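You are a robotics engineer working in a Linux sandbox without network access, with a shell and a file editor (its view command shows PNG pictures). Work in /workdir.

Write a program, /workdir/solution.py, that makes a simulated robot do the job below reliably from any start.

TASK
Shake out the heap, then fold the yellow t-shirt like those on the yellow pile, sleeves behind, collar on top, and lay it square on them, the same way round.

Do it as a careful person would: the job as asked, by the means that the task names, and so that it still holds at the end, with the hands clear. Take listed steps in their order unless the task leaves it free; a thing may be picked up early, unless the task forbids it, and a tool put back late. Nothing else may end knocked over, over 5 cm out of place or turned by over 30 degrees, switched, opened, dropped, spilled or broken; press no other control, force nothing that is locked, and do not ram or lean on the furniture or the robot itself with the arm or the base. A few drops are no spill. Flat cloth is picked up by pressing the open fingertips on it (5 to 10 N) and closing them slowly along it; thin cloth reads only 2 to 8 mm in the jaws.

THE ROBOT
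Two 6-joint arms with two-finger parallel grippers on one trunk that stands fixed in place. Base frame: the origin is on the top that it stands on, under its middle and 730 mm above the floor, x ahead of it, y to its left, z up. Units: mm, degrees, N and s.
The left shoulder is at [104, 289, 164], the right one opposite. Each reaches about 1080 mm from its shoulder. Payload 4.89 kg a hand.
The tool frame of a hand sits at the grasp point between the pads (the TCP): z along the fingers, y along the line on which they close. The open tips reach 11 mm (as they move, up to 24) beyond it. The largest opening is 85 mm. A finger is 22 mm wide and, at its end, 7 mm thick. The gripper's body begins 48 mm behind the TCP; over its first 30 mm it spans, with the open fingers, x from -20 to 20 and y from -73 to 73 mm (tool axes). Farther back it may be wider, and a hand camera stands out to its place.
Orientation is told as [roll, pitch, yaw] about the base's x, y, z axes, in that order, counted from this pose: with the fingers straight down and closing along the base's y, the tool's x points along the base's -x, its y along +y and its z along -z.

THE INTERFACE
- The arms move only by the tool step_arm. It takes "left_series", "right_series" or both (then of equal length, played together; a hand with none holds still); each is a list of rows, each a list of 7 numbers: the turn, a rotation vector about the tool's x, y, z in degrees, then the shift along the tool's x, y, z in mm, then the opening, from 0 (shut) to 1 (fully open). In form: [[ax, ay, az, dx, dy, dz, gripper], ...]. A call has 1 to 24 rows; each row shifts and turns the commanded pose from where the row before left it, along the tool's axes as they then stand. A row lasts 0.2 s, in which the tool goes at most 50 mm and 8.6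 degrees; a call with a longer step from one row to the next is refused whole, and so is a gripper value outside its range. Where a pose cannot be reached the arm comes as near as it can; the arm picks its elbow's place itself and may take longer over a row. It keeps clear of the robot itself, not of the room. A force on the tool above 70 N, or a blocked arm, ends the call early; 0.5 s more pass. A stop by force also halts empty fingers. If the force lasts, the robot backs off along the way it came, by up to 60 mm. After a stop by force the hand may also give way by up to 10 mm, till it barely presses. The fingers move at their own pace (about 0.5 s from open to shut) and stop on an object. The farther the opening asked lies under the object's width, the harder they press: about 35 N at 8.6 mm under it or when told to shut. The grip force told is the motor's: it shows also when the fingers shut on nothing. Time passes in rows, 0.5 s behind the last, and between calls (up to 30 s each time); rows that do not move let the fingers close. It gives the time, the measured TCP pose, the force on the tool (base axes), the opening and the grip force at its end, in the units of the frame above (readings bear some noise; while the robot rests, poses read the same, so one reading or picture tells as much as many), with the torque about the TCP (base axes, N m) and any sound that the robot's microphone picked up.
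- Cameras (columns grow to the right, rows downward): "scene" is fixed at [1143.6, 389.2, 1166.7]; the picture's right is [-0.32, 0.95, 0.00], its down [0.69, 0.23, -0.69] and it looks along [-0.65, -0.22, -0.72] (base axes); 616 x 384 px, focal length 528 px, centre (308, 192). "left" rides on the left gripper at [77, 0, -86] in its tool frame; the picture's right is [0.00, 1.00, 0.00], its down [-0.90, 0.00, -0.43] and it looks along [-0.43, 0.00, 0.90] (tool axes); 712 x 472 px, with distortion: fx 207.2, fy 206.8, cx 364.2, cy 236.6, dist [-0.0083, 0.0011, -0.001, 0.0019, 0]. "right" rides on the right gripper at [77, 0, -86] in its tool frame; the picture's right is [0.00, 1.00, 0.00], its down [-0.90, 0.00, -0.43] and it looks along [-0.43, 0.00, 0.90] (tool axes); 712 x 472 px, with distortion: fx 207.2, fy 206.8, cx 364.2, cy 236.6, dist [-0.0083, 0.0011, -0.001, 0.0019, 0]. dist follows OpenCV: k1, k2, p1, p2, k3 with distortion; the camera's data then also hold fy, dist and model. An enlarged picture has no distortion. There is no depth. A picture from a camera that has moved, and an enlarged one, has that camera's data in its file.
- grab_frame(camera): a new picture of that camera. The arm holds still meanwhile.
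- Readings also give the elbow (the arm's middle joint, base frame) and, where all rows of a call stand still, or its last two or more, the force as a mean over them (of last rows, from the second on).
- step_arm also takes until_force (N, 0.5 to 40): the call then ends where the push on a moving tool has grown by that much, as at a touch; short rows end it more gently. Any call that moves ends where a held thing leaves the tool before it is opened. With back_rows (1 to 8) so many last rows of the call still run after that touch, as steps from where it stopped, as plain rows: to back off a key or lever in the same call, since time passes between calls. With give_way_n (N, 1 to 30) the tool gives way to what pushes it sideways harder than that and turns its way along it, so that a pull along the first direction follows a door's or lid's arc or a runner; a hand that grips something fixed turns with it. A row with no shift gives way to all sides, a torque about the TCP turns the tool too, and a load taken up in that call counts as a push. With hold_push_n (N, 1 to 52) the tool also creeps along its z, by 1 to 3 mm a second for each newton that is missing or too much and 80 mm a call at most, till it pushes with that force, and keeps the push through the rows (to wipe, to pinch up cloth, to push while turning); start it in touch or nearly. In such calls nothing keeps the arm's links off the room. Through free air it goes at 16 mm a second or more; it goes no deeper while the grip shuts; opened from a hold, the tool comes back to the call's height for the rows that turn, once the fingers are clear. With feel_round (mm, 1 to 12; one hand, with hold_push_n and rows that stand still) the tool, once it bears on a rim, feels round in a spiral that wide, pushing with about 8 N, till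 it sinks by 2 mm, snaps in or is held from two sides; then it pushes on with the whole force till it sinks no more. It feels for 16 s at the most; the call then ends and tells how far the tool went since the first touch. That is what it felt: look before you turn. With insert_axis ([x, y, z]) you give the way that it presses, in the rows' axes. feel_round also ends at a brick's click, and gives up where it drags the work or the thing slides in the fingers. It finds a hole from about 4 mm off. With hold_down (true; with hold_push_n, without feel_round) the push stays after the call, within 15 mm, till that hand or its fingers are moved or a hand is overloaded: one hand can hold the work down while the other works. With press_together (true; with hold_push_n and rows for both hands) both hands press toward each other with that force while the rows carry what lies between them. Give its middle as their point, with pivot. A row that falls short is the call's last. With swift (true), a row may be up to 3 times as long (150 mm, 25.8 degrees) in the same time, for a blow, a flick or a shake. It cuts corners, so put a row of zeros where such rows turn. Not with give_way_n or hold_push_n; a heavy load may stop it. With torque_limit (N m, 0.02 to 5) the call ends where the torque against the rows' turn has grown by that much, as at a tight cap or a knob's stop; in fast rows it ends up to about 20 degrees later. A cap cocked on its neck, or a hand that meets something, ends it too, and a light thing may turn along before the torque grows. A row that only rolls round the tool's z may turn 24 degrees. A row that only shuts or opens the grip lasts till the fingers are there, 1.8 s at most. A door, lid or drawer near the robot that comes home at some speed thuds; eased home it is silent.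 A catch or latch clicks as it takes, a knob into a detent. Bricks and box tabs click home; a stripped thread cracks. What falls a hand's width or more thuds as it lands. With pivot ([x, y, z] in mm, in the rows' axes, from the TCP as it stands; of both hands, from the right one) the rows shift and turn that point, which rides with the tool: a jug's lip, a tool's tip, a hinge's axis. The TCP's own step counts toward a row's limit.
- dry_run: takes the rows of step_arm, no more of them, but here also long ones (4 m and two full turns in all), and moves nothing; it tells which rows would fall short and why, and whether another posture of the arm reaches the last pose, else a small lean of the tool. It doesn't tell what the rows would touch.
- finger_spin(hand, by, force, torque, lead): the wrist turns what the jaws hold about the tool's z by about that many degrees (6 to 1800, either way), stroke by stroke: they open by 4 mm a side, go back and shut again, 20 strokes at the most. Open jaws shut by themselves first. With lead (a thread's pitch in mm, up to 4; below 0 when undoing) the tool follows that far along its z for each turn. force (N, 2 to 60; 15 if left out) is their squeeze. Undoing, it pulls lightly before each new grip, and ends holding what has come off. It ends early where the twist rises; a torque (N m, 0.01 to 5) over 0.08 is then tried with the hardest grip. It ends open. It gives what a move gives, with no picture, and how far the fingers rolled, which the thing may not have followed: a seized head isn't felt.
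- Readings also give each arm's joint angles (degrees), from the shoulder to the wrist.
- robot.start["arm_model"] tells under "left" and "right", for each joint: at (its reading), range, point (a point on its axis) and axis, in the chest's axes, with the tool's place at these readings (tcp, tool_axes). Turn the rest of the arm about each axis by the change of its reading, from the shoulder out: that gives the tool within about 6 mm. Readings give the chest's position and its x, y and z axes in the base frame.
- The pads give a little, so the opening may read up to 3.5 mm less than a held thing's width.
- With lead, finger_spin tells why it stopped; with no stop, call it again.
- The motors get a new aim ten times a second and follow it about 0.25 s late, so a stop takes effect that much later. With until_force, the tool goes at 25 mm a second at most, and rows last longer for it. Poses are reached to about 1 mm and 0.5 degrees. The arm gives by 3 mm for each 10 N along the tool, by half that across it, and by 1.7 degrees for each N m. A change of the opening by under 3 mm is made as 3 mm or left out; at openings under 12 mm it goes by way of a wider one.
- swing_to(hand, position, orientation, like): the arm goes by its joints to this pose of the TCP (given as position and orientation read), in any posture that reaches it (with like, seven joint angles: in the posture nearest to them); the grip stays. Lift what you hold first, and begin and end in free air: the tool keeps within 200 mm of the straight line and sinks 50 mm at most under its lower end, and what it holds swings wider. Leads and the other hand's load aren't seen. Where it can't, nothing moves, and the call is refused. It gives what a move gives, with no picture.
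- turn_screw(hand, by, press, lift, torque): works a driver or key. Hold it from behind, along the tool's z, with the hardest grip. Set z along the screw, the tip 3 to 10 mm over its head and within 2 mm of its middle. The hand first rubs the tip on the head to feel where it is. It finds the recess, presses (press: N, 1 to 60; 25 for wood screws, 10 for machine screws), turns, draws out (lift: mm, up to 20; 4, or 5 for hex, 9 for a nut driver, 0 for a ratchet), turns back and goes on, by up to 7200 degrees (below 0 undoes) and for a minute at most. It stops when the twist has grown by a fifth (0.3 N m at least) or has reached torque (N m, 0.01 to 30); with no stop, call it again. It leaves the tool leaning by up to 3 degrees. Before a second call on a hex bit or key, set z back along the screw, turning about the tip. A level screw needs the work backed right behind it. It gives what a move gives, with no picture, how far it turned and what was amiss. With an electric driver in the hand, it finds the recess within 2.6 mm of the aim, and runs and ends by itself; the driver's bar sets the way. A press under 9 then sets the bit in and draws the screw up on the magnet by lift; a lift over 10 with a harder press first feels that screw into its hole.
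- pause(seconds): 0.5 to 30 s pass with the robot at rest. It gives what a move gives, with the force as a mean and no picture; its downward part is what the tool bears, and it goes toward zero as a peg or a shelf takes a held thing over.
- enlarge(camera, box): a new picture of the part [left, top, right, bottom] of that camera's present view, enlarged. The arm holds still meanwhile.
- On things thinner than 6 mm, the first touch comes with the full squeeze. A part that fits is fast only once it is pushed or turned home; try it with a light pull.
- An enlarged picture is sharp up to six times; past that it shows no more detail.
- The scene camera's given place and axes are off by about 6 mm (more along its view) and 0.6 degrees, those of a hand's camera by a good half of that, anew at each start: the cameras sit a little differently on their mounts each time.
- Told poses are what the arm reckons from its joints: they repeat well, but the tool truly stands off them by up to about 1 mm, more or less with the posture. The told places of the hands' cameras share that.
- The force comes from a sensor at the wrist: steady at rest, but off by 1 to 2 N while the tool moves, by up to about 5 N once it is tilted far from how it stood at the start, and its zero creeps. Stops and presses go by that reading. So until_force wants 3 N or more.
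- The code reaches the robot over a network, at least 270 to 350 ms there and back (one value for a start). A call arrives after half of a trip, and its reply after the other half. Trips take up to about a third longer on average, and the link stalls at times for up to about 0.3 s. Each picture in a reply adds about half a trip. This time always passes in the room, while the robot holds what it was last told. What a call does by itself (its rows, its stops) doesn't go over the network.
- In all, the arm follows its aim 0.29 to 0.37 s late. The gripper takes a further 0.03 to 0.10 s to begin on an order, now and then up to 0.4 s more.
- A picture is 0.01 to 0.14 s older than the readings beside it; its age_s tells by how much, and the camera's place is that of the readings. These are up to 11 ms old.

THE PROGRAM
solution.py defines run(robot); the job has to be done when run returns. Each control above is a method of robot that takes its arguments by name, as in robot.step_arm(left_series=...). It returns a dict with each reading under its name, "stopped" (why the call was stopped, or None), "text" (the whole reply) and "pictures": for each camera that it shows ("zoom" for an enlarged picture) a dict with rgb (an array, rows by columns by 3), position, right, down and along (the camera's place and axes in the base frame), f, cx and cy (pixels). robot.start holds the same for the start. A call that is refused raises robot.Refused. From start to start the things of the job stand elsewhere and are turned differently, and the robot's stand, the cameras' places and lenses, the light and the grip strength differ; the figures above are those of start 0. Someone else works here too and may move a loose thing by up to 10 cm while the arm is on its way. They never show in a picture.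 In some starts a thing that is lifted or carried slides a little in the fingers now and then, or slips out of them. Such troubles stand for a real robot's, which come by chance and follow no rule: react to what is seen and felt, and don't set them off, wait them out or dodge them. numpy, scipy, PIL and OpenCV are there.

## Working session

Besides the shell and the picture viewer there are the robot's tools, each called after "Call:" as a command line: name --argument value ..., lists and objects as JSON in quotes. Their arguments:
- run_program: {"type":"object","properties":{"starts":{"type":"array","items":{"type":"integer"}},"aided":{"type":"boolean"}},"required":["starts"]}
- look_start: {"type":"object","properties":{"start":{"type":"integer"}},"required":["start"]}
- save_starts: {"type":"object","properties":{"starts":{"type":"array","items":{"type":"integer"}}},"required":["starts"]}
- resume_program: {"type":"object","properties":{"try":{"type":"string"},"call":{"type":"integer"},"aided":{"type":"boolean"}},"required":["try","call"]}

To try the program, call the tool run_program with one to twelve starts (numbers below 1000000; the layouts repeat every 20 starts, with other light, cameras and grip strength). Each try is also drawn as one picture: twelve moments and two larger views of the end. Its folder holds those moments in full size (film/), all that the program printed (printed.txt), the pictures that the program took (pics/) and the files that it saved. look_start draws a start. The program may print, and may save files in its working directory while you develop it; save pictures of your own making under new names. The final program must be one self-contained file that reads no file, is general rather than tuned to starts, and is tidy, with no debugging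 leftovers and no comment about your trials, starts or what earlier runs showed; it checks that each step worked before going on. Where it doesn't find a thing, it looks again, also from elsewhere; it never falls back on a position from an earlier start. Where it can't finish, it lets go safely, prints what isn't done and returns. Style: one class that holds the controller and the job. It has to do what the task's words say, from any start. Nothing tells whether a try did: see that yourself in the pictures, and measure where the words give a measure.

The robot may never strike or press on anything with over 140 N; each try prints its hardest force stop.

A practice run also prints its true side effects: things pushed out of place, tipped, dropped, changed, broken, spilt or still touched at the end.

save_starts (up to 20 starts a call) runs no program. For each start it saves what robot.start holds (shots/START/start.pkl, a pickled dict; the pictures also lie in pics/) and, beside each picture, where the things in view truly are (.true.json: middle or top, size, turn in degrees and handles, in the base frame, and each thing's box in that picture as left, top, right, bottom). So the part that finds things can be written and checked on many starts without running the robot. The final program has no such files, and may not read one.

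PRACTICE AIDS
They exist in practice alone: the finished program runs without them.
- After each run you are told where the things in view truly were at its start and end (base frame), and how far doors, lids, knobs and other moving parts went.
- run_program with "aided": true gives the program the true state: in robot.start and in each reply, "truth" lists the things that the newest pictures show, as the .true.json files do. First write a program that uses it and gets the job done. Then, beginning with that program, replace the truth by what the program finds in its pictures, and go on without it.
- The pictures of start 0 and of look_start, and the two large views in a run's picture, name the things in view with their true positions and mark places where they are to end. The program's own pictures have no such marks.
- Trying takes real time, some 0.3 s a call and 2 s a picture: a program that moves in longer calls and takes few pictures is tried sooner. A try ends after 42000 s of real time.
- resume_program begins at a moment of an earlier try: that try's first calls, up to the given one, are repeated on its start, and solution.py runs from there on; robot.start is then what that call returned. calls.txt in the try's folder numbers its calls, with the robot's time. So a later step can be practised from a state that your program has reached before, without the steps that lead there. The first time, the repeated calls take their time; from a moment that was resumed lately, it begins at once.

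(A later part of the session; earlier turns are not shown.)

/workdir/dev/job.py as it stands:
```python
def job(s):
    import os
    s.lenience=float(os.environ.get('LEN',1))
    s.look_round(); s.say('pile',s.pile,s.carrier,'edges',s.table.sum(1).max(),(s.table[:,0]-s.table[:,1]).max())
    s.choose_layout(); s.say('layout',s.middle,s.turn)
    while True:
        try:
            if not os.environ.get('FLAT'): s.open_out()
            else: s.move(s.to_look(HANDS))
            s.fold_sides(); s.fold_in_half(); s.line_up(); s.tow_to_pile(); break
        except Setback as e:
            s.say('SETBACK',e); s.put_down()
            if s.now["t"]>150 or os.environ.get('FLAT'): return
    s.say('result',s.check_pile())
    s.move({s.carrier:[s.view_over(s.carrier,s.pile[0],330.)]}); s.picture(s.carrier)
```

View /workdir/pics/a.png

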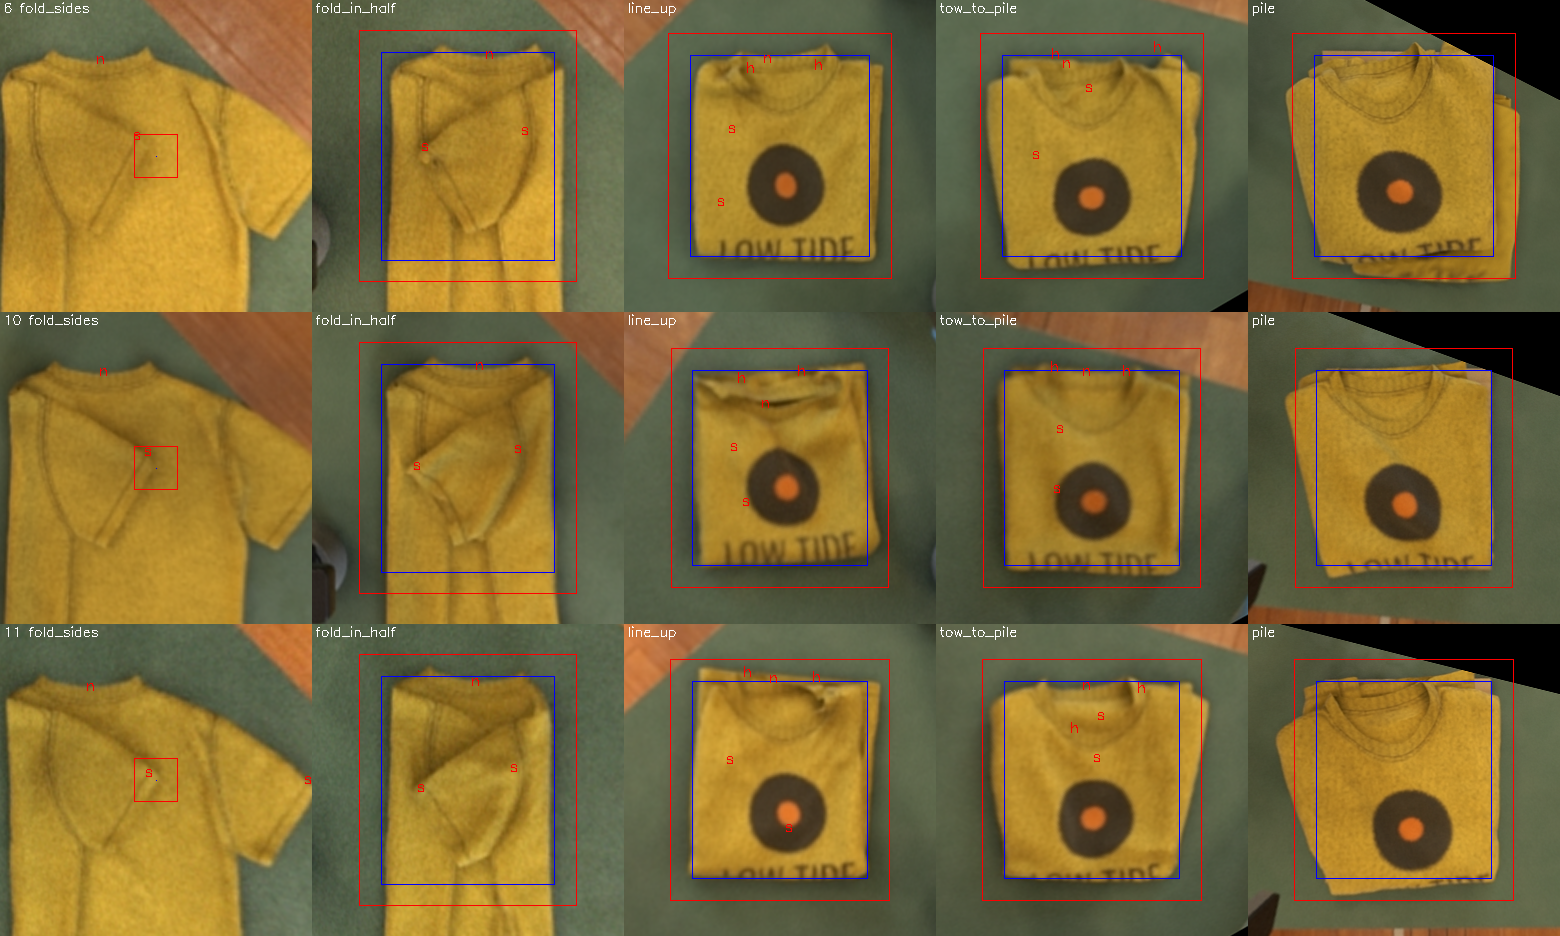

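```bash
cd /workdir/dev; wc -l src/*.py job.py wrap.py; cat src/1_head.py src/2_motion.py
```

```text
  151 src/1_head.py
  277 src/2_motion.py
  112 src/3_sight.py
   83 src/4_survey.py
  180 src/5_open.py
  203 src/6_fold.py
   15 job.py
   71 wrap.py
 1092 total
"""Shakes out a yellow t-shirt, folds it like those on the pile and lays it on them.

A hand's pose is seven numbers: the point where its shut fingertips meet (x, y, z), its yaw,
the lean of its fingers (towards x and y, in degrees) and the gap of its jaws.
"""
import itertools

import cv2
import numpy as np
from scipy.spatial.transform import Rotation as Rot

HANDS = ("left", "right")
SIDE = {"left": 1.0, "right": -1.0}
OTHER = {"left": "right", "right": "left"}
UP = np.array([0.0, 0.0, 1.0])
TOOL_DOWN = np.diag([-1.0, 1.0, -1.0])
FULL_GAP = 85.0
TIP = 24.0
PINCH_GAP = 50.0
JOINT_RANGES = np.array([(-170, 170), (-95, 112), (2, 164), (-66, 273), (15, 165), (-175, 175)])
MAST = np.array([(0, 0, 0, 0, 0, 1300, 22), (0, 0, 0, 0, 0, 70, 50), (-85, 10, 95, 55, 10, 95, 36)], float)

# The shirt lying flat: across from its middle line, and along from its middle towards the collar.
HALF_LENGTH = 240.0
HALF_WIDTH = 170.0
SHOULDER = 122.0
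SLEEVE = 260.0
RIGHT_HALF = np.array([(53, 0), (146, -48), (SLEEVE, -126), (208, -213), (HALF_WIDTH, -205), (HALF_WIDTH, -2 * HALF_LENGTH)]) + (0, HALF_LENGTH)
SHIRT = np.vstack([[(0, HALF_LENGTH - 10)], RIGHT_HALF, RIGHT_HALF[::-1] * (-1, 1)])
PILE_HEIGHT = 50.0

# Plan views of the table share one grid.
CELL = 4.0
EXTENT = 900.0
GRID = np.stack(np.meshgrid(*[np.arange(-EXTENT, EXTENT, CELL)] * 2, indexing="ij"), -1)


class Setback(Exception):
    """A step did not work."""


def unit(v):
    v = np.asarray(v, float)
    return v / max(np.linalg.norm(v), 1e-9)


def heading(deg):
    return np.array([np.cos(np.radians(deg)), np.sin(np.radians(deg))])


def bearing(v):
    return float(np.degrees(np.arctan2(v[1], v[0])))


def wrap(deg):
    return (deg + 180.0) % 360.0 - 180.0


def across(v):
    return np.array([-v[1], v[0]])


def at(xy, z):
    return np.array([xy[0], xy[1], z], float)


def placed(points, origin, turn):
    """Points of a pattern whose second axis is laid along the bearing `turn`."""
    points, along = np.asarray(points, float), heading(turn)
    return origin - points[..., :1] * across(along) + points[..., 1:] * along


def attitude(yaw, lean):
    tilt = Rot.from_rotvec(np.asarray(lean, float) @ [[0, -1, 0], [1, 0, 0]], degrees=True)
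    return (tilt * Rot.from_rotvec(np.multiply.outer(yaw, UP), degrees=True)).as_matrix() @ TOOL_DOWN


def tool_frame(pose):
    axes = attitude(pose[..., 3], pose[..., 4:6])
    return pose[..., :3] - TIP * axes[..., 2], axes


def shifted(pose, by=(0.0, 0.0), up=0.0, gap=None):
    return np.array([*(pose[:3] + at(by, up)), *pose[3:6], pose[6] if gap is None else gap])


def dot(a, b):
    return np.einsum("...i,...i->...", a, b)


def capsule_gaps(first, second):
    """Gaps between all capsules of one list and all of another; a capsule is its two ends and its radius."""
    first, second = first[..., :, None, :], second[..., None, :, :]
    u, v, w = first[..., 3:6] - first[..., :3], second[..., 3:6] - second[..., :3], first[..., :3] - second[..., :3]
    uu, vv, uv, uw, vw = dot(u, u), dot(v, v), dot(u, v), dot(u, w), dot(v, w)
    s = np.clip((uv * vw - vv * uw) / (uu * vv - uv * uv + 1e-6), 0, 1)
    t = np.clip((uv * s + vw) / vv, 0, 1)
    s = np.clip((uv * t - uw) / uu, 0, 1)
    between = w + s[..., None] * u - t[..., None] * v
    return np.sqrt(dot(between, between)) - first[..., 6] - second[..., 6]


def creased(polygon, point, normal):
    """The two layers of a polygon whose part beyond a line is folded over that line."""
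    layers = []
    for sign in (-1.0, 1.0):
        depth, kept = sign * (polygon - point) @ normal, []
        for p, q, a, b in zip(polygon, np.roll(polygon, -1, 0), depth, np.roll(depth, -1)):
            if a >= 0:
                kept.append(p)
            if a * b < 0:
                kept.append(p + (q - p) * a / (a - b))
        kept = np.array(kept)
        layers.append(kept - 2 * np.maximum((kept - point) @ normal, 0)[:, None] * normal)
    return layers


def stamp(polygons, corner=(-EXTENT, -EXTENT), shape=GRID.shape[:2]):
    """Polygons drawn into a grid that begins at `corner`."""
    image = np.zeros(shape, np.uint8)
    for polygon in polygons:
        cv2.fillPoly(image, [np.round((polygon - corner)[:, ::-1] * 16 / CELL).astype(np.int32)], 1, shift=4)
    return image


def cell_of(xy):
    return np.clip(np.round((np.asarray(xy) + EXTENT) / CELL).astype(int), 0, len(GRID) - 1)


def patches(mask):
    """The connected parts of a mask, largest first, without specks."""
    mask = cv2.morphologyEx(mask.astype(np.uint8), cv2.MORPH_OPEN, np.ones((3, 3), np.uint8))
    _, labels, stats, _ = cv2.connectedComponentsWithStats(mask)
    return [labels == 1 + k for k in np.argsort(-stats[1:, 4]) if stats[1 + k, 4] * CELL ** 2 > 2500]


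def filled(mask):
    contours, _ = cv2.findContours(mask.astype(np.uint8), cv2.RETR_EXTERNAL, cv2.CHAIN_APPROX_SIMPLE)
    return cv2.drawContours(np.zeros(mask.shape, np.uint8), contours, -1, 1, -1) > 0


def outline_box(points):
    """Middle, bearing and size (along that bearing, across it) of the rectangle that a patch fills best."""
    def box(angle):
        axes = np.array([heading(angle), heading(angle + 90.0)])
        low, high = np.percentile(points @ axes.T, [3, 97], axis=0)
        return (low + high) / 2 @ axes, angle, (high - low) / 0.94

    return min(map(box, np.arange(0.0, 90.0, 1.0)), key=lambda found: found[2].prod())


class ShirtFolder:
    def __init__(self, robot):
        self.robot = robot
        self.now = robot.start
        self.base = {h: np.array(robot.start["arm_model"][h]["point"][0][:2], float) for h in HANDS}
        self.pose = {h: self.read_pose(h, self.now[h + "_finger_gap"] if self.now[h + "_finger_gap"] > 20 else 0.0) for h in HANDS}
        self.table = None
        self.pile = None
        self.carrier = None
        self.lenience = 1.0

    # ---- the arms' geometry

    def read_pose(self, hand, gap):
        axes = Rot.from_euler("xyz", self.now[hand + "_orientation"], degrees=True).as_matrix() @ TOOL_DOWN
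        lean = unit(axes[:2, 2]) * np.degrees(np.arccos(np.clip(-axes[2, 2], -1, 1)))
        yaw = bearing((attitude(0.0, lean) @ TOOL_DOWN).T @ axes @ TOOL_DOWN[:, 0])
        return self.stance(hand, np.array(self.now[hand + "_position"]) + TIP * axes[:, 2], yaw, min(gap, FULL_GAP), lean)

    def stance(self, hand, tip, yaw, gap=0.0, lean=None):
        """A pose, by default leaning so that the wrist keeps off the arm's foot and the mast, and within reach."""
        out = tip[:2] - self.base[hand]
        radius = np.linalg.norm(out)
        if lean is None:
            lean = unit(out) * (np.interp(np.hypot(radius, tip[2] + 100), [730, 900], [0, 50]) - np.interp(radius, [200, 330], [32, 0]))
            lean = lean - unit(tip[:2]) * np.interp(np.linalg.norm(tip[:2]), [110, 190], [25, 0])
        middle = -SIDE[hand] * (wrap(-SIDE[hand] * bearing(out) - 60.0) + 60.0 - np.degrees(np.arcsin(134.0 / max(radius, 270.0))))
        return np.array([*tip, middle + wrap(yaw - middle), *lean, gap], float)

    def arm(self, hand, poses):
        """Joint angles, spare reach and link capsules of an arm at each of these poses."""
        flip = np.array([1.0, -SIDE[hand], 1.0])
        tcp, axes = tool_frame(poses)
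        tcp, x, y, z = tcp * flip, axes[..., 0] * flip, axes[..., 1] * flip, axes[..., 2] * flip
        foot = np.broadcast_to(at(self.base[hand], 164.0) * flip, tcp.shape)
        wrist = tcp - 242.0 * z
        reach_x, reach_y, _ = (wrist - foot).T
        radius = np.hypot(reach_x, reach_y)
        q1 = np.arctan2(reach_y, reach_x) - np.arcsin(np.minimum(1.0, 134.0 / radius))
        e = np.stack([np.cos(q1), np.sin(q1), 0 * q1], -1)
        n = np.cross(UP, e)
        axis = np.cross(z, n)
        axis /= np.linalg.norm(axis, axis=-1, keepdims=True)
        knuckle = wrist - 100.0 * axis
        out, rise = dot(knuckle - foot, e), (knuckle - foot)[:, 2]
        span = np.hypot(out, rise)
        q3 = np.arccos(np.clip((span ** 2 - 425.0 ** 2 - 392.0 ** 2) / (2 * 425.0 * 392.0), -1, 1))
        q2 = np.arctan2(out, rise) - np.arctan2(392.0 * np.sin(q3), 425.0 + 392.0 * np.cos(q3))
        q4 = q2 + q3 - np.arctan2(dot(axis, e), axis[:, 2]) + np.pi / 2
        q5 = np.arccos(np.clip(-dot(z, n), -1, 1))
        q6 = -np.arctan2(dot(np.cross(axis, x), z), -dot(axis, x))
        q = np.degrees(np.stack([q1, q2, q3, q4, q5, q6], -1))
        for joint, about in ((0, 0.0), (3, 104.0), (5, wrap(q[:, 0]) + SIDE[hand] * poses[:, 3])):
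            q[:, joint] = about + wrap(q[:, joint] - about)
        elbow = foot + 425.0 * (np.sin(q2)[:, None] * e + np.cos(q2)[:, None] * UP)
        links = [
            (foot - 164.0 * UP, foot + 10.0 * UP, 75.0),
            (foot, foot + 155.0 * n, 72.0),
            (foot + 138.0 * n, elbow + 138.0 * n, 55.0),
            (elbow + 150.0 * n, elbow, 62.0),
            (elbow + 7.0 * n, knuckle - 127.0 * n, 45.0),
            (knuckle - 140.0 * n, knuckle, 45.0),
            (knuckle - 15.0 * axis, wrist, 45.0),
            (wrist - 15.0 * z, tcp - 110.0 * z, 45.0),
            (tcp - 65.0 * z - 50.0 * y, tcp - 65.0 * z + 50.0 * y, 25.0),
            (tcp - 100.0 * z + 75.0 * x, tcp - 150.0 * z + 90.0 * x, 24.0),
            (tcp - 50.0 * z, tcp, 20.0),
        ]
        body = np.stack([np.column_stack([a * flip, b * flip, np.full(len(a), r)]) for a, b, r in links], 1)
        return q, np.minimum(815.0 - span, radius - 140.0), body

    def margins(self, poses):
        """How far (mm) poses keep from the reach, the joints' ends, the mast, the table and the arms.

        Where the hands are given several poses each, the left one's run down and the right one's across.
        """
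        found, bodies = {}, {}
        for hand, options in poses.items():
            q, spare, body = self.arm(hand, np.atleast_2d(options))
            own = capsule_gaps(body[:, 5:], body[:, :5])
            margins = {
                "reach": spare + 15.0,
                "joints": 10.0 + 3.0 * np.minimum(q - JOINT_RANGES[:, 0], JOINT_RANGES[:, 1] - q).min(1),
                "mast": capsule_gaps(body, MAST).min((1, 2)),
                "arm": np.minimum(own[:, :, :3].min((1, 2)) - 25.0, own[:, 2:, 3:].min((1, 2)) + 10.0),
                "table": (np.minimum(body[..., 2], body[..., 5]) - body[..., 6])[:, 2:10].min(1) + 10.0,
            }
            found.update({(hand, name): values[:, None] if hand == "left" else values[None] for name, values in margins.items()})
            bodies[hand] = body
        if len(bodies) == 2:
            found["both", "arms"] = capsule_gaps(bodies["left"][:, None], bodies["right"][None]).min((2, 3))
        return found

    def leeway(self, poses):
        return min(values.min() for values in self.margins(poses).values())

    def steps(self, paths, far, turn):
        """The poses along paths that are played together, in steps of at most `far` mm and `turn` degrees."""
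        here = dict(self.pose)
        for i in range(max(map(len, paths.values()))):
            goal = {h: path[min(i, len(path) - 1)] for h, path in paths.items()}
            change = [goal[h] - here[h] for h in paths]
            spin = [np.hypot(d[3], np.linalg.norm(d[4:6])) + 0.3 * min(abs(d[3]), np.linalg.norm(d[4:6])) for d in change]
            count = int(max(max((np.linalg.norm(d[:3]) + 0.42 * np.linalg.norm(d[4:6])) / far, s / turn) for d, s in zip(change, spin))) + 1
            for k in range(1, count + 1):
                yield {**here, **{h: shifted(here[h] + d * k / count, gap=goal[h][6]) for h, d in zip(paths, change)}}
            here.update(goal)

    def path_leeway(self, paths):
        return min(self.leeway(poses) for poses in self.steps(paths, 70.0, 25.0))

    @staticmethod
    def leaned(pose):
        """The pose with its fingers leaned in several ways; open jaws stay level."""
        tilts = [(a, 0) for a in (0, -12, 12, -24, 24, -36, 36)] if pose[6] else list(itertools.product((0, -16, 16, -32, 32), repeat=2))
        options = np.tile(pose, (len(tilts), 1))
        options[:, 4:6] += tilts @ np.array([heading(pose[3]), heading(pose[3] + 90.0)])
        return options[np.linalg.norm(options[:, 4:6], axis=1) <= max(52.0, np.linalg.norm(pose[4:6]) + 1)]

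    def steer(self, paths):
        """The paths with the fingers leaned as far as it takes to keep clear, and their leeway."""
        room = self.path_leeway(paths)
        if room >= 10:
            return paths, room
        total, before, trail = np.zeros((1, 1)), {h: self.pose[h][None] for h in HANDS}, []
        for poses in self.steps(paths, 70.0, 25.0):
            options = {h: self.leaned(poses[h]) if h in paths else poses[h][None] for h in HANDS}
            sway = [((options[h][:, None, 4:6] - before[h][None, :, 4:6]) ** 2).sum(-1) / 40.0 for h in HANDS]
            tilt = [np.linalg.norm(options[h] - poses[h], axis=1) / 8.0 for h in HANDS]
            ways = (total + sway[0][:, None, :, None] + sway[1][None, :, None, :]).reshape(len(tilt[0]), len(tilt[1]), -1)
            total = ways.min(-1) + tilt[0][:, None] + tilt[1] + sum(np.maximum(16.0 - values, 0) ** 2 for values in self.margins(options).values())
            trail.append((options, ways.argmin(-1)))
            before = options
        steered, k = {h: [] for h in paths}, total.argmin()
        for options, came_from in reversed(trail):
            picks = dict(zip(HANDS, np.unravel_index(k, came_from.shape)))
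            for h in paths:
                steered[h].insert(0, options[h][picks[h]])
            k = came_from.ravel()[k]
        return max((paths, room), (steered, self.path_leeway(steered)), key=lambda found: found[1])

    # ---- motion

    def holds(self, hand):
        return self.pose[hand][6] == 0 and self.now[hand + "_finger_gap"] > 0.8

    def rows(self, hands, steps):
        """The tool's own steps that lead the hands through these poses."""
        rows = {h + "_series": [] for h in hands}
        for before, poses in zip([self.pose] + steps, steps):
            for h in hands:
                (p, axes), (q, new) = tool_frame(before[h]), tool_frame(poses[h])
                spin = Rot.from_matrix(axes.T @ new).as_rotvec(degrees=True)
                rows[h + "_series"].append([float(v) for v in (*spin, *(axes.T @ (q - p)), poses[h][6] / FULL_GAP)])
        return rows

    def in_reach(self, paths):
        """Whether the robot itself finds all of these paths in its reach."""
        steps = list(self.steps(paths, 70.0, 25.0))
        picks = np.unique(np.linspace(0, len(steps) - 1, 24).round().astype(int))
        try:
            return "fall short" not in self.robot.dry_run(**self.rows(paths, [steps[k] for k in picks]))["text"]
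        except self.robot.Refused:
            return True

    def play(self, paths, pace=48.0, **options):
        """Runs the hands along their paths at `pace` mm a row; tells whether they got to the end."""
        if pace > 50:
            options["swift"] = True
        steps = list(self.steps(paths, pace, 24.0 if pace > 50 else 8.2))
        for first in range(0, len(steps), 24):
            part = steps[first:first + 24]
            self.now = {**self.now, **self.robot.step_arm(**self.rows(paths, part), **options)}
            self.pose = part[-1]
            told = {h: self.read_pose(h, self.pose[h][6]) for h in paths}
            arrived = not self.now["stopped"] and all(np.linalg.norm((told[h] - self.pose[h])[:3]) < 12 for h in paths)
            if not arrived or "hold_push_n" in options:
                self.pose.update(told)
            if self.now["stopped"] or not (arrived or "hold_push_n" in options):
                return False
        return True

    def move(self, paths, pace=140.0, steer=True):
        """Like play, for paths that have to be clear and to be run to their end with all that is held."""
        if not paths:
            return
        paths, room = self.steer(paths) if steer else (paths, self.path_leeway(paths))
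        if room < -12:
            raise Setback("a way is not clear")
        holding = [h for h in paths if self.holds(h) and all(pose[6] == 0 for pose in paths[h])]
        arrived = self.play(paths, pace)
        if not all(map(self.holds, holding)):
            raise Setback("the cloth slipped out of the fingers")
        if not arrived:
            raise Setback("a hand did not arrive")

    def carried(self, hand, tips, spin=0.0, yaw=None):
        """A path through these fingertip points with shut jaws that turn by `spin` on the way."""
        path = [self.stance(hand, np.asarray(tip, float), 0.0) for tip in tips]
        for i, pose in enumerate(path):
            pose[3] = (self.pose[hand][3] if yaw is None else yaw) + spin * (i + 1) / len(path)
        return path

    def rest_pose(self, hand, swing=0.0):
        """A pose beside the table, `swing` degrees farther round to the arm's own side."""
        tip = at(self.base[hand] + 370.0 * heading(SIDE[hand] * swing), 330.0)
        return self.stance(hand, tip, SIDE[hand] * (swing - 10.0), FULL_GAP)

    def make_room(self, hand, poses):
        """Swings the idle arm aside as far as the working hand needs at these poses."""
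        idle, swings = OTHER[hand], [0.0, 45.0, 90.0, 115.0]
        room = [min(12.0, *(self.margins({hand: pose, idle: self.rest_pose(idle, swing)})["both", "arms"].min() for pose in poses)) for swing in swings]
        self.move({idle: [self.rest_pose(idle, swing) for swing in swings[:int(np.argmax(room)) + 1]]})

    def to_look(self, hands, x=290.0):
        """Paths that bring the hands' cameras over the front of the table."""
        paths = {}
        for h in hands:
            aside = SIDE[h] * bearing(self.pose[h][:2] - self.base[h])
            paths[h] = [self.rest_pose(h, swing) for swing in (75.0, 30.0) if 170 > aside > swing + 20] + [self.look_pose(h, (x, SIDE[h] * 190.0))]
        return paths

    def look_pose(self, hand, xy, height=590.0, yaw=None):
        """A pose that puts the hand's camera over a point, with the fingers well out of the view."""
        yaw = 0.0 if yaw is None else yaw
        lean = -4.0 * heading(yaw)
        return self.stance(hand, at(xy, height) + attitude(yaw, lean) @ (-77.0, 0.0, 86.0 + TIP), yaw, FULL_GAP, lean)

    def off_edge(self, middle, outward):
        """The point nearest to `middle` at which both open fingertips stand on the table."""
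        for back in range(0, 36, 3):
            if min(self.on_table(middle + (out - back) * outward) for out in (-PINCH_GAP / 2, PINCH_GAP / 2)) > 12:
                return middle - back * outward
        raise Setback("the cloth lies too near the table's edge")

    def pinch(self, *plans, spin=0.0, height=6.0):
        """Pinches up cloth by the plan that the arms can follow best; returns that plan if it worked.

        A plan gives for each hand the spot of one fingertip, the direction to the other one, which sweeps
        the cloth up to it, and the points that the hand has to reach later, turning by `spin`.
        """
        choices = []
        for plan in plans:
            for quarters in itertools.product((-90.0, 90.0), repeat=len(plan)):
                paths, fuss = {}, 0.0
                for (h, (spot, outward, later)), quarter in zip(plan.items(), quarters):
                    over = self.stance(h, at(self.off_edge(spot + outward * PINCH_GAP / 2, outward), height), bearing(outward) + quarter, PINCH_GAP, (0.0, 0.0))
                    paths[h] = [shifted(over, up=up) for up in (110, 50, 18, 4, 0)] + self.carried(h, later, spin, over[3])
                    fuss += 0.02 * abs(over[3] - self.pose[h][3])
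                choices.append((fuss - min(self.path_leeway(paths), 16.0), paths, plan))
        tried = []
        for _, paths, plan in sorted(choices, key=lambda choice: choice[0]):
            paths, room = self.steer(paths)
            if -12 < room < 15 and not self.in_reach(paths):
                room -= 30.0
            tried.append((paths, room, plan))
            if room >= 8:
                break
        paths, _, plan = max(tried, key=lambda found: found[1])
        down = {h: [pose for pose in path if pose[6] > 0] for h, path in paths.items()}
        self.move(down, steer=False)
        gaps = [PINCH_GAP] * 4 + list(np.arange(PINCH_GAP - 11, 5, -11)) + [0.0]
        self.play({h: [shifted(down[h][-1], plan[h][1] * (gap - PINCH_GAP) / 2, gap=gap) for gap in gaps] for h in plan}, hold_push_n=7.0)
        if all(map(self.holds, plan)):
            return plan
        self.move({h: [shifted(self.pose[h], up=up, gap=PINCH_GAP) for up in (3, 6, 9, 100)] for h in plan})
        return None

    def let_go(self, onward):
        """Paths that open the jaws and rise, brushing each cloth's end over in the given direction."""
        moves = ((8, 0, 20), (16, 0, 36), (24, 0, PINCH_GAP), (48, 1, PINCH_GAP), (56, 30, PINCH_GAP), (50, 75, PINCH_GAP))
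        paths = {}
        for h, direction in onward.items():
            slope = abs(tool_frame(self.pose[h])[1][2, 1])
            paths[h] = [shifted(self.pose[h], np.asarray(direction) * by, up + slope * gap / 2, gap) for by, up, gap in moves]
        return paths
```

```bash
cd /workdir/dev; cat src/3_sight.py src/4_survey.py
```

```text
    # ---- pictures

    def picture(self, camera):
        self.now = {**self.now, **self.robot.grab_frame(camera=camera)}
        return self.now["pictures"][camera]

    @staticmethod
    def plan_view(picture, height):
        """Hue, saturation and brightness of a hand's picture on the level `height`; black where the hand hides it."""
        rays = np.dstack([GRID, np.full(GRID.shape[:2], height)]).astype(np.float32) - np.float32(picture["position"])
        right, down, depth = (rays @ np.float32(picture[axis]) for axis in ("right", "down", "along"))
        x, y = right / np.maximum(depth, 1.0), down / np.maximum(depth, 1.0)
        hidden = (depth < 1.0) | (np.abs(x) > 2) | (np.abs(y) > 2) | ((y > 0.13) & (np.abs(x) < 0.36 + 1.45 * y))
        x, y = np.where(hidden, 0, x), np.where(hidden, 0, y)
        k1, k2, p1, p2, k3 = (float(k) for k in picture["dist"])
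        r = x * x + y * y
        gain = 1 + r * (k1 + r * (k2 + r * k3))
        u = picture["f"] * (x * gain + 2 * p1 * x * y + p2 * (r + 2 * x * x)) + picture["cx"]
        v = picture["fy"] * (y * gain + p1 * (r + 2 * y * y) + 2 * p2 * x * y) + picture["cy"]
        rgb = cv2.remap(np.asarray(picture["rgb"], np.float32) / 255.0, np.float32(np.where(hidden, -9, u)), np.float32(v), cv2.INTER_LINEAR)
        return cv2.cvtColor(rgb, cv2.COLOR_RGB2HSV)

    @staticmethod
    def colours(hsv):
        """Where a plan view shows yellow cloth, and where the table's top."""
        hue, saturation, value = cv2.split(hsv)
        yellow = (hue > 32.5) & (hue < 62) & (saturation > 0.47) & (value > 0.12)
        green = (hue > 55) & (hue < 160) & (saturation > 0.1) & (saturation <= 0.47) & (value > 0.1)
        return yellow, green

    def on_table(self, xy):
        """How far a point lies inside the table's edge."""
        return cv2.pointPolygonTest(self.table.astype(np.float32), (float(xy[0]), float(xy[1])), True)

    def look(self, hands, height=3.0):
        """The shirt in plan: 1 on it, -1 on the bare table, 0 where unseen; and the plan views."""
        views = [self.plan_view(self.picture(h), height) for h in hands]
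        votes = sum(yellow.astype(int) - green for yellow, green in map(self.colours, views))
        top = stamp([self.table]) > 0
        near = cv2.dilate(np.uint8(top), np.ones((31, 31), np.uint8)) > 0
        off_pile = np.linalg.norm(GRID - self.pile[0], axis=-1) > 200
        parts = [part for part in patches((votes > 0) & near & off_pile) if (part & top).sum() * CELL ** 2 > 4000]
        if not parts:
            raise Setback("the shirt is not in view")
        seen = np.where(top, -1.0, 0.0) * (votes < 0)
        seen[filled(parts[0]) & (votes >= 0)] = 1.0
        return seen.astype(np.float32), views

    def match(self, seen, shapes, turns, origin=None):
        """The shape (a list of polygons), place and turn that cover the seen cloth best, and the share that is amiss."""
        low = np.clip(cell_of(GRID[seen > 0].mean(0)) - 125, 0, len(GRID) - 250)
        window = np.s_[low[0]:low[0] + 250, low[1]:low[1] + 250]
        worth = np.where(seen == 0, np.float32(-0.05), seen)[window]

        def best_place(k, turn):
            polygons = [placed(polygon, np.zeros(2), turn) for polygon in shapes[k]]
            corner = np.vstack(polygons).min(0)
            size = tuple((np.ptp(np.vstack(polygons), axis=0) / CELL + 2).astype(int))
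            score = cv2.matchTemplate(worth, np.float32(stamp(polygons, corner, size)), cv2.TM_CCORR)
            places = GRID[window][:score.shape[0], :score.shape[1]] - corner
            if origin is not None:
                score = score - 0.04 * ((places - origin) ** 2).sum(-1)
            return score.max(), k, turn, places.reshape(-1, 2)[score.argmax()]

        _, k, turn, _ = max((best_place(k, turn) for k in range(len(shapes)) for turn in turns), key=lambda found: found[0])
        _, k, turn, place = max((best_place(k, turn + by) for by in np.arange(-4.5, 5, 1.5)), key=lambda found: found[0])
        cover = stamp([placed(polygon, place, turn) for polygon in shapes[k]]) > 0
        return k, place, turn, float(((seen > 0) & ~cover | (seen < 0) & cover).sum() / (seen > 0).sum())

    @staticmethod
    def local_fit(seen, shape, middle, turn, focus, radius):
        """Middle and turn at which a shape fits the seen outline round one of its points."""
        i, j = cell_of(placed(focus, middle, turn))
        half, play = int(radius / CELL), 14
        window = np.s_[i - half:i + half + 1, j - half:j + half + 1]
        disc = np.linalg.norm(GRID[window] - GRID[i, j], axis=-1) < radius
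        around = seen[i - half - play:i + half + play + 1, j - half - play:j + half + play + 1]
        shifts = GRID[:2 * play + 1, :2 * play + 1] - GRID[play, play]
        known = cv2.matchTemplate(np.abs(around), np.float32(disc), cv2.TM_CCORR)
        fits = []
        for by in np.arange(-21.0, 22.0, 3.0):
            origin = GRID[i, j] - placed(focus, np.zeros(2), turn + by)
            model = (2.0 * stamp([placed(layer, origin, turn + by) for layer in shape], GRID[window][0, 0], disc.shape) - 1) * disc
            wrong = (known - cv2.matchTemplate(around, np.float32(model), cv2.TM_CCORR)) / 2
            cost = wrong + 0.15 * cv2.matchTemplate(np.float32(around == 0), np.float32(model > 0), cv2.TM_CCORR) + 0.012 * (shifts ** 2).sum(-1) + 0.08 * by ** 2
            fits.append((cost.min(), origin + shifts.reshape(-1, 2)[cost.argmin()], turn + by))
        return min(fits, key=lambda fit: fit[0])[1:]

    def print_mask(self, views, cloth):
        """Where the dark disc with its orange middle shows on the cloth."""
        found = np.zeros(cloth.shape, bool)
        for hsv in views:
            yellow, green = self.colours(hsv)
            if (yellow & cloth).any():
                _, saturation, value = cv2.split(hsv / np.median(hsv[yellow & cloth], axis=0))
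                found |= cloth & ~green & (value > 0.05) & ((value < 0.75) & (value + 1.5 * saturation < 1.9) | (hsv[..., 0] < 28))
        return cv2.morphologyEx(np.uint8(found), cv2.MORPH_OPEN, np.ones((3, 3), np.uint8)) > 0

    def shows_print(self, seen, views):
        inside = cv2.erode(np.uint8(seen > 0), np.ones((7, 7), np.uint8)) > 0
        return self.print_mask(views, inside).sum() * CELL ** 2 > 1000

    @staticmethod
    def farthest_tip(seen, direction):
        """The cloth's outermost corner in a direction, and the way that it points."""
        cloth = GRID[seen > 0]
        rim = GRID[(seen > 0) & (cv2.erode(np.uint8(seen > 0), np.ones((3, 3), np.uint8)) == 0)]
        rim = rim[rim @ direction > (rim @ direction).max() - 60]
        pointing = np.array([point - cloth[np.linalg.norm(cloth - point, axis=1) < 55].mean(0) for point in rim])
        k = np.argmax(rim @ direction + 6.0 * np.linalg.norm(pointing, axis=1))
        return rim[k], unit(pointing[k])

    # ---- the table and the pile

    def round_mast(self, hand, start, goal):
        """A path between the arm's foot and the mast, from a pose in front to one behind or back."""
        angles = [wrap(-SIDE[hand] * bearing(pose[:2] - self.base[hand]) - 90.0) + 90.0 for pose in (start, goal)]
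        path = []
        for angle in sorted((70.0, 95.0, 120.0, 145.0), reverse=angles[0] > angles[1]):
            if min(angles) + 10 < angle < max(angles) - 10:
                share = (angle - angles[0]) / (angles[1] - angles[0])
                pose = start + (goal - start) * share
                pose[:2] = self.base[hand] + np.interp(angle, [70, 120, 145], [280, 275, 330]) * heading(-SIDE[hand] * angle)
                pose[4:6] = -15.0 * heading(-SIDE[hand] * angle)
                path.append(shifted(pose, gap=goal[6]))
        return path + [goal]

    def rear_pose(self, hand):
        return self.look_pose(hand, (-150.0, SIDE[hand] * 280.0), 600.0, -SIDE[hand] * 85.0)

    def look_round(self):
        """Finds the table's top and the pile, from in front of the mast and from behind it."""
        front = {h: self.look_pose(h, (440.0, SIDE[h] * 230.0), 600.0) for h in HANDS}
        rear = {h: self.rear_pose(h) for h in HANDS}
        self.move({h: [front[h]] for h in HANDS})
        pictures = [self.picture(h) for h in HANDS]
        self.move({h: self.round_mast(h, front[h], rear[h]) for h in HANDS})
        pictures += [self.picture(h) for h in HANDS]
        for middle in self.read_survey(pictures):
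            self.carrier = min(HANDS, key=lambda h: np.linalg.norm(middle - self.base[h]))
            self.pile = self.measure_pile(middle)
            self.move({self.carrier: [rear[self.carrier]]})
            if self.pile:
                break
        self.move({h: self.round_mast(h, rear[h], front[h]) for h in HANDS})
        if not self.pile:
            raise Setback("the pile is not in view")

    def read_survey(self, pictures):
        """Notes the table's outline and returns the middles of the yellow things on it, the hindmost first."""
        yellow, green = np.any([self.colours(self.plan_view(picture, 0.0)) for picture in pictures], axis=0)
        tops = [part for whole in patches(yellow | green)[:1] for part in patches(whole & green)]
        if not tops:
            raise Setback("the table is not in view")
        self.table = cv2.convexHull(GRID[np.any(tops, axis=0)].astype(np.float32))[:, 0].astype(float)
        yellow = sum(self.colours(self.plan_view(picture, 40.0))[0].astype(int) for picture in pictures) > 0
        middles = [GRID[part].mean(0) for part in patches(yellow) if part.sum() * CELL ** 2 > 12000]
        return sorted((m for m in middles if self.on_table(m) > 60 and m[0] < 60), key=lambda m: m[0])

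    def view_over(self, hand, xy, height):
        """The clear pose nearest to having the hand's camera over a point behind the mast."""
        for pull in (0.0, 60.0, 120.0, 180.0, 240.0):
            spot = xy + pull * unit(np.array([-200.0, SIDE[hand] * 230.0]) - xy)
            for yaw in (120.0, 150.0, 90.0, 180.0, 60.0):
                pose = self.look_pose(hand, spot, height, -SIDE[hand] * yaw)
                if self.path_leeway({hand: [pose]}) > 8:
                    return pose
        raise Setback("the pile is out of reach")

    def measure_pile(self, middle):
        """Middle, collar bearing and (width, length) of the pile's top shirt, looked at from close by."""
        found = None
        for _ in range(3):
            self.move({self.carrier: [self.view_over(self.carrier, middle, 500.0)]})
            found = self.folded_shirt(self.plan_view(self.picture(self.carrier), PILE_HEIGHT), middle)
            if not found or np.linalg.norm(found[0] - middle) < 40:
                break
            middle = found[0]
        return found

    def folded_shirt(self, hsv, near):
        """Middle, collar bearing and (width, length) of a folded shirt that a plan view shows near a point, or None."""
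        yellow = self.colours(hsv)[0] & (np.linalg.norm(GRID - near, axis=-1) < 270)
        if yellow.sum() * CELL ** 2 < 12000:
            return None
        hue, saturation = np.median(hsv[yellow], axis=0)[:2]
        for part in patches(yellow & (hsv[..., 0] > hue - 5) & (hsv[..., 1] > 0.84 * saturation))[:1]:
            part = stamp([cv2.convexHull(GRID[part].astype(np.float32))[:, 0]]) > 0
            middle, angle, size = outline_box(GRID[part])
            discs = patches(self.print_mask([hsv], cv2.erode(np.uint8(part), np.ones((5, 5), np.uint8)) > 0))
            if discs and part.sum() * CELL ** 2 > 0.85 * size.prod() and 160 < size.min() and size.max() < 330:
                k = max(range(4), key=lambda quarter: heading(angle + 90 * quarter) @ (middle - GRID[discs[0]].mean(0)))
                return middle, wrap(angle + 90 * k), size if k % 2 else size[::-1]
        return None
```

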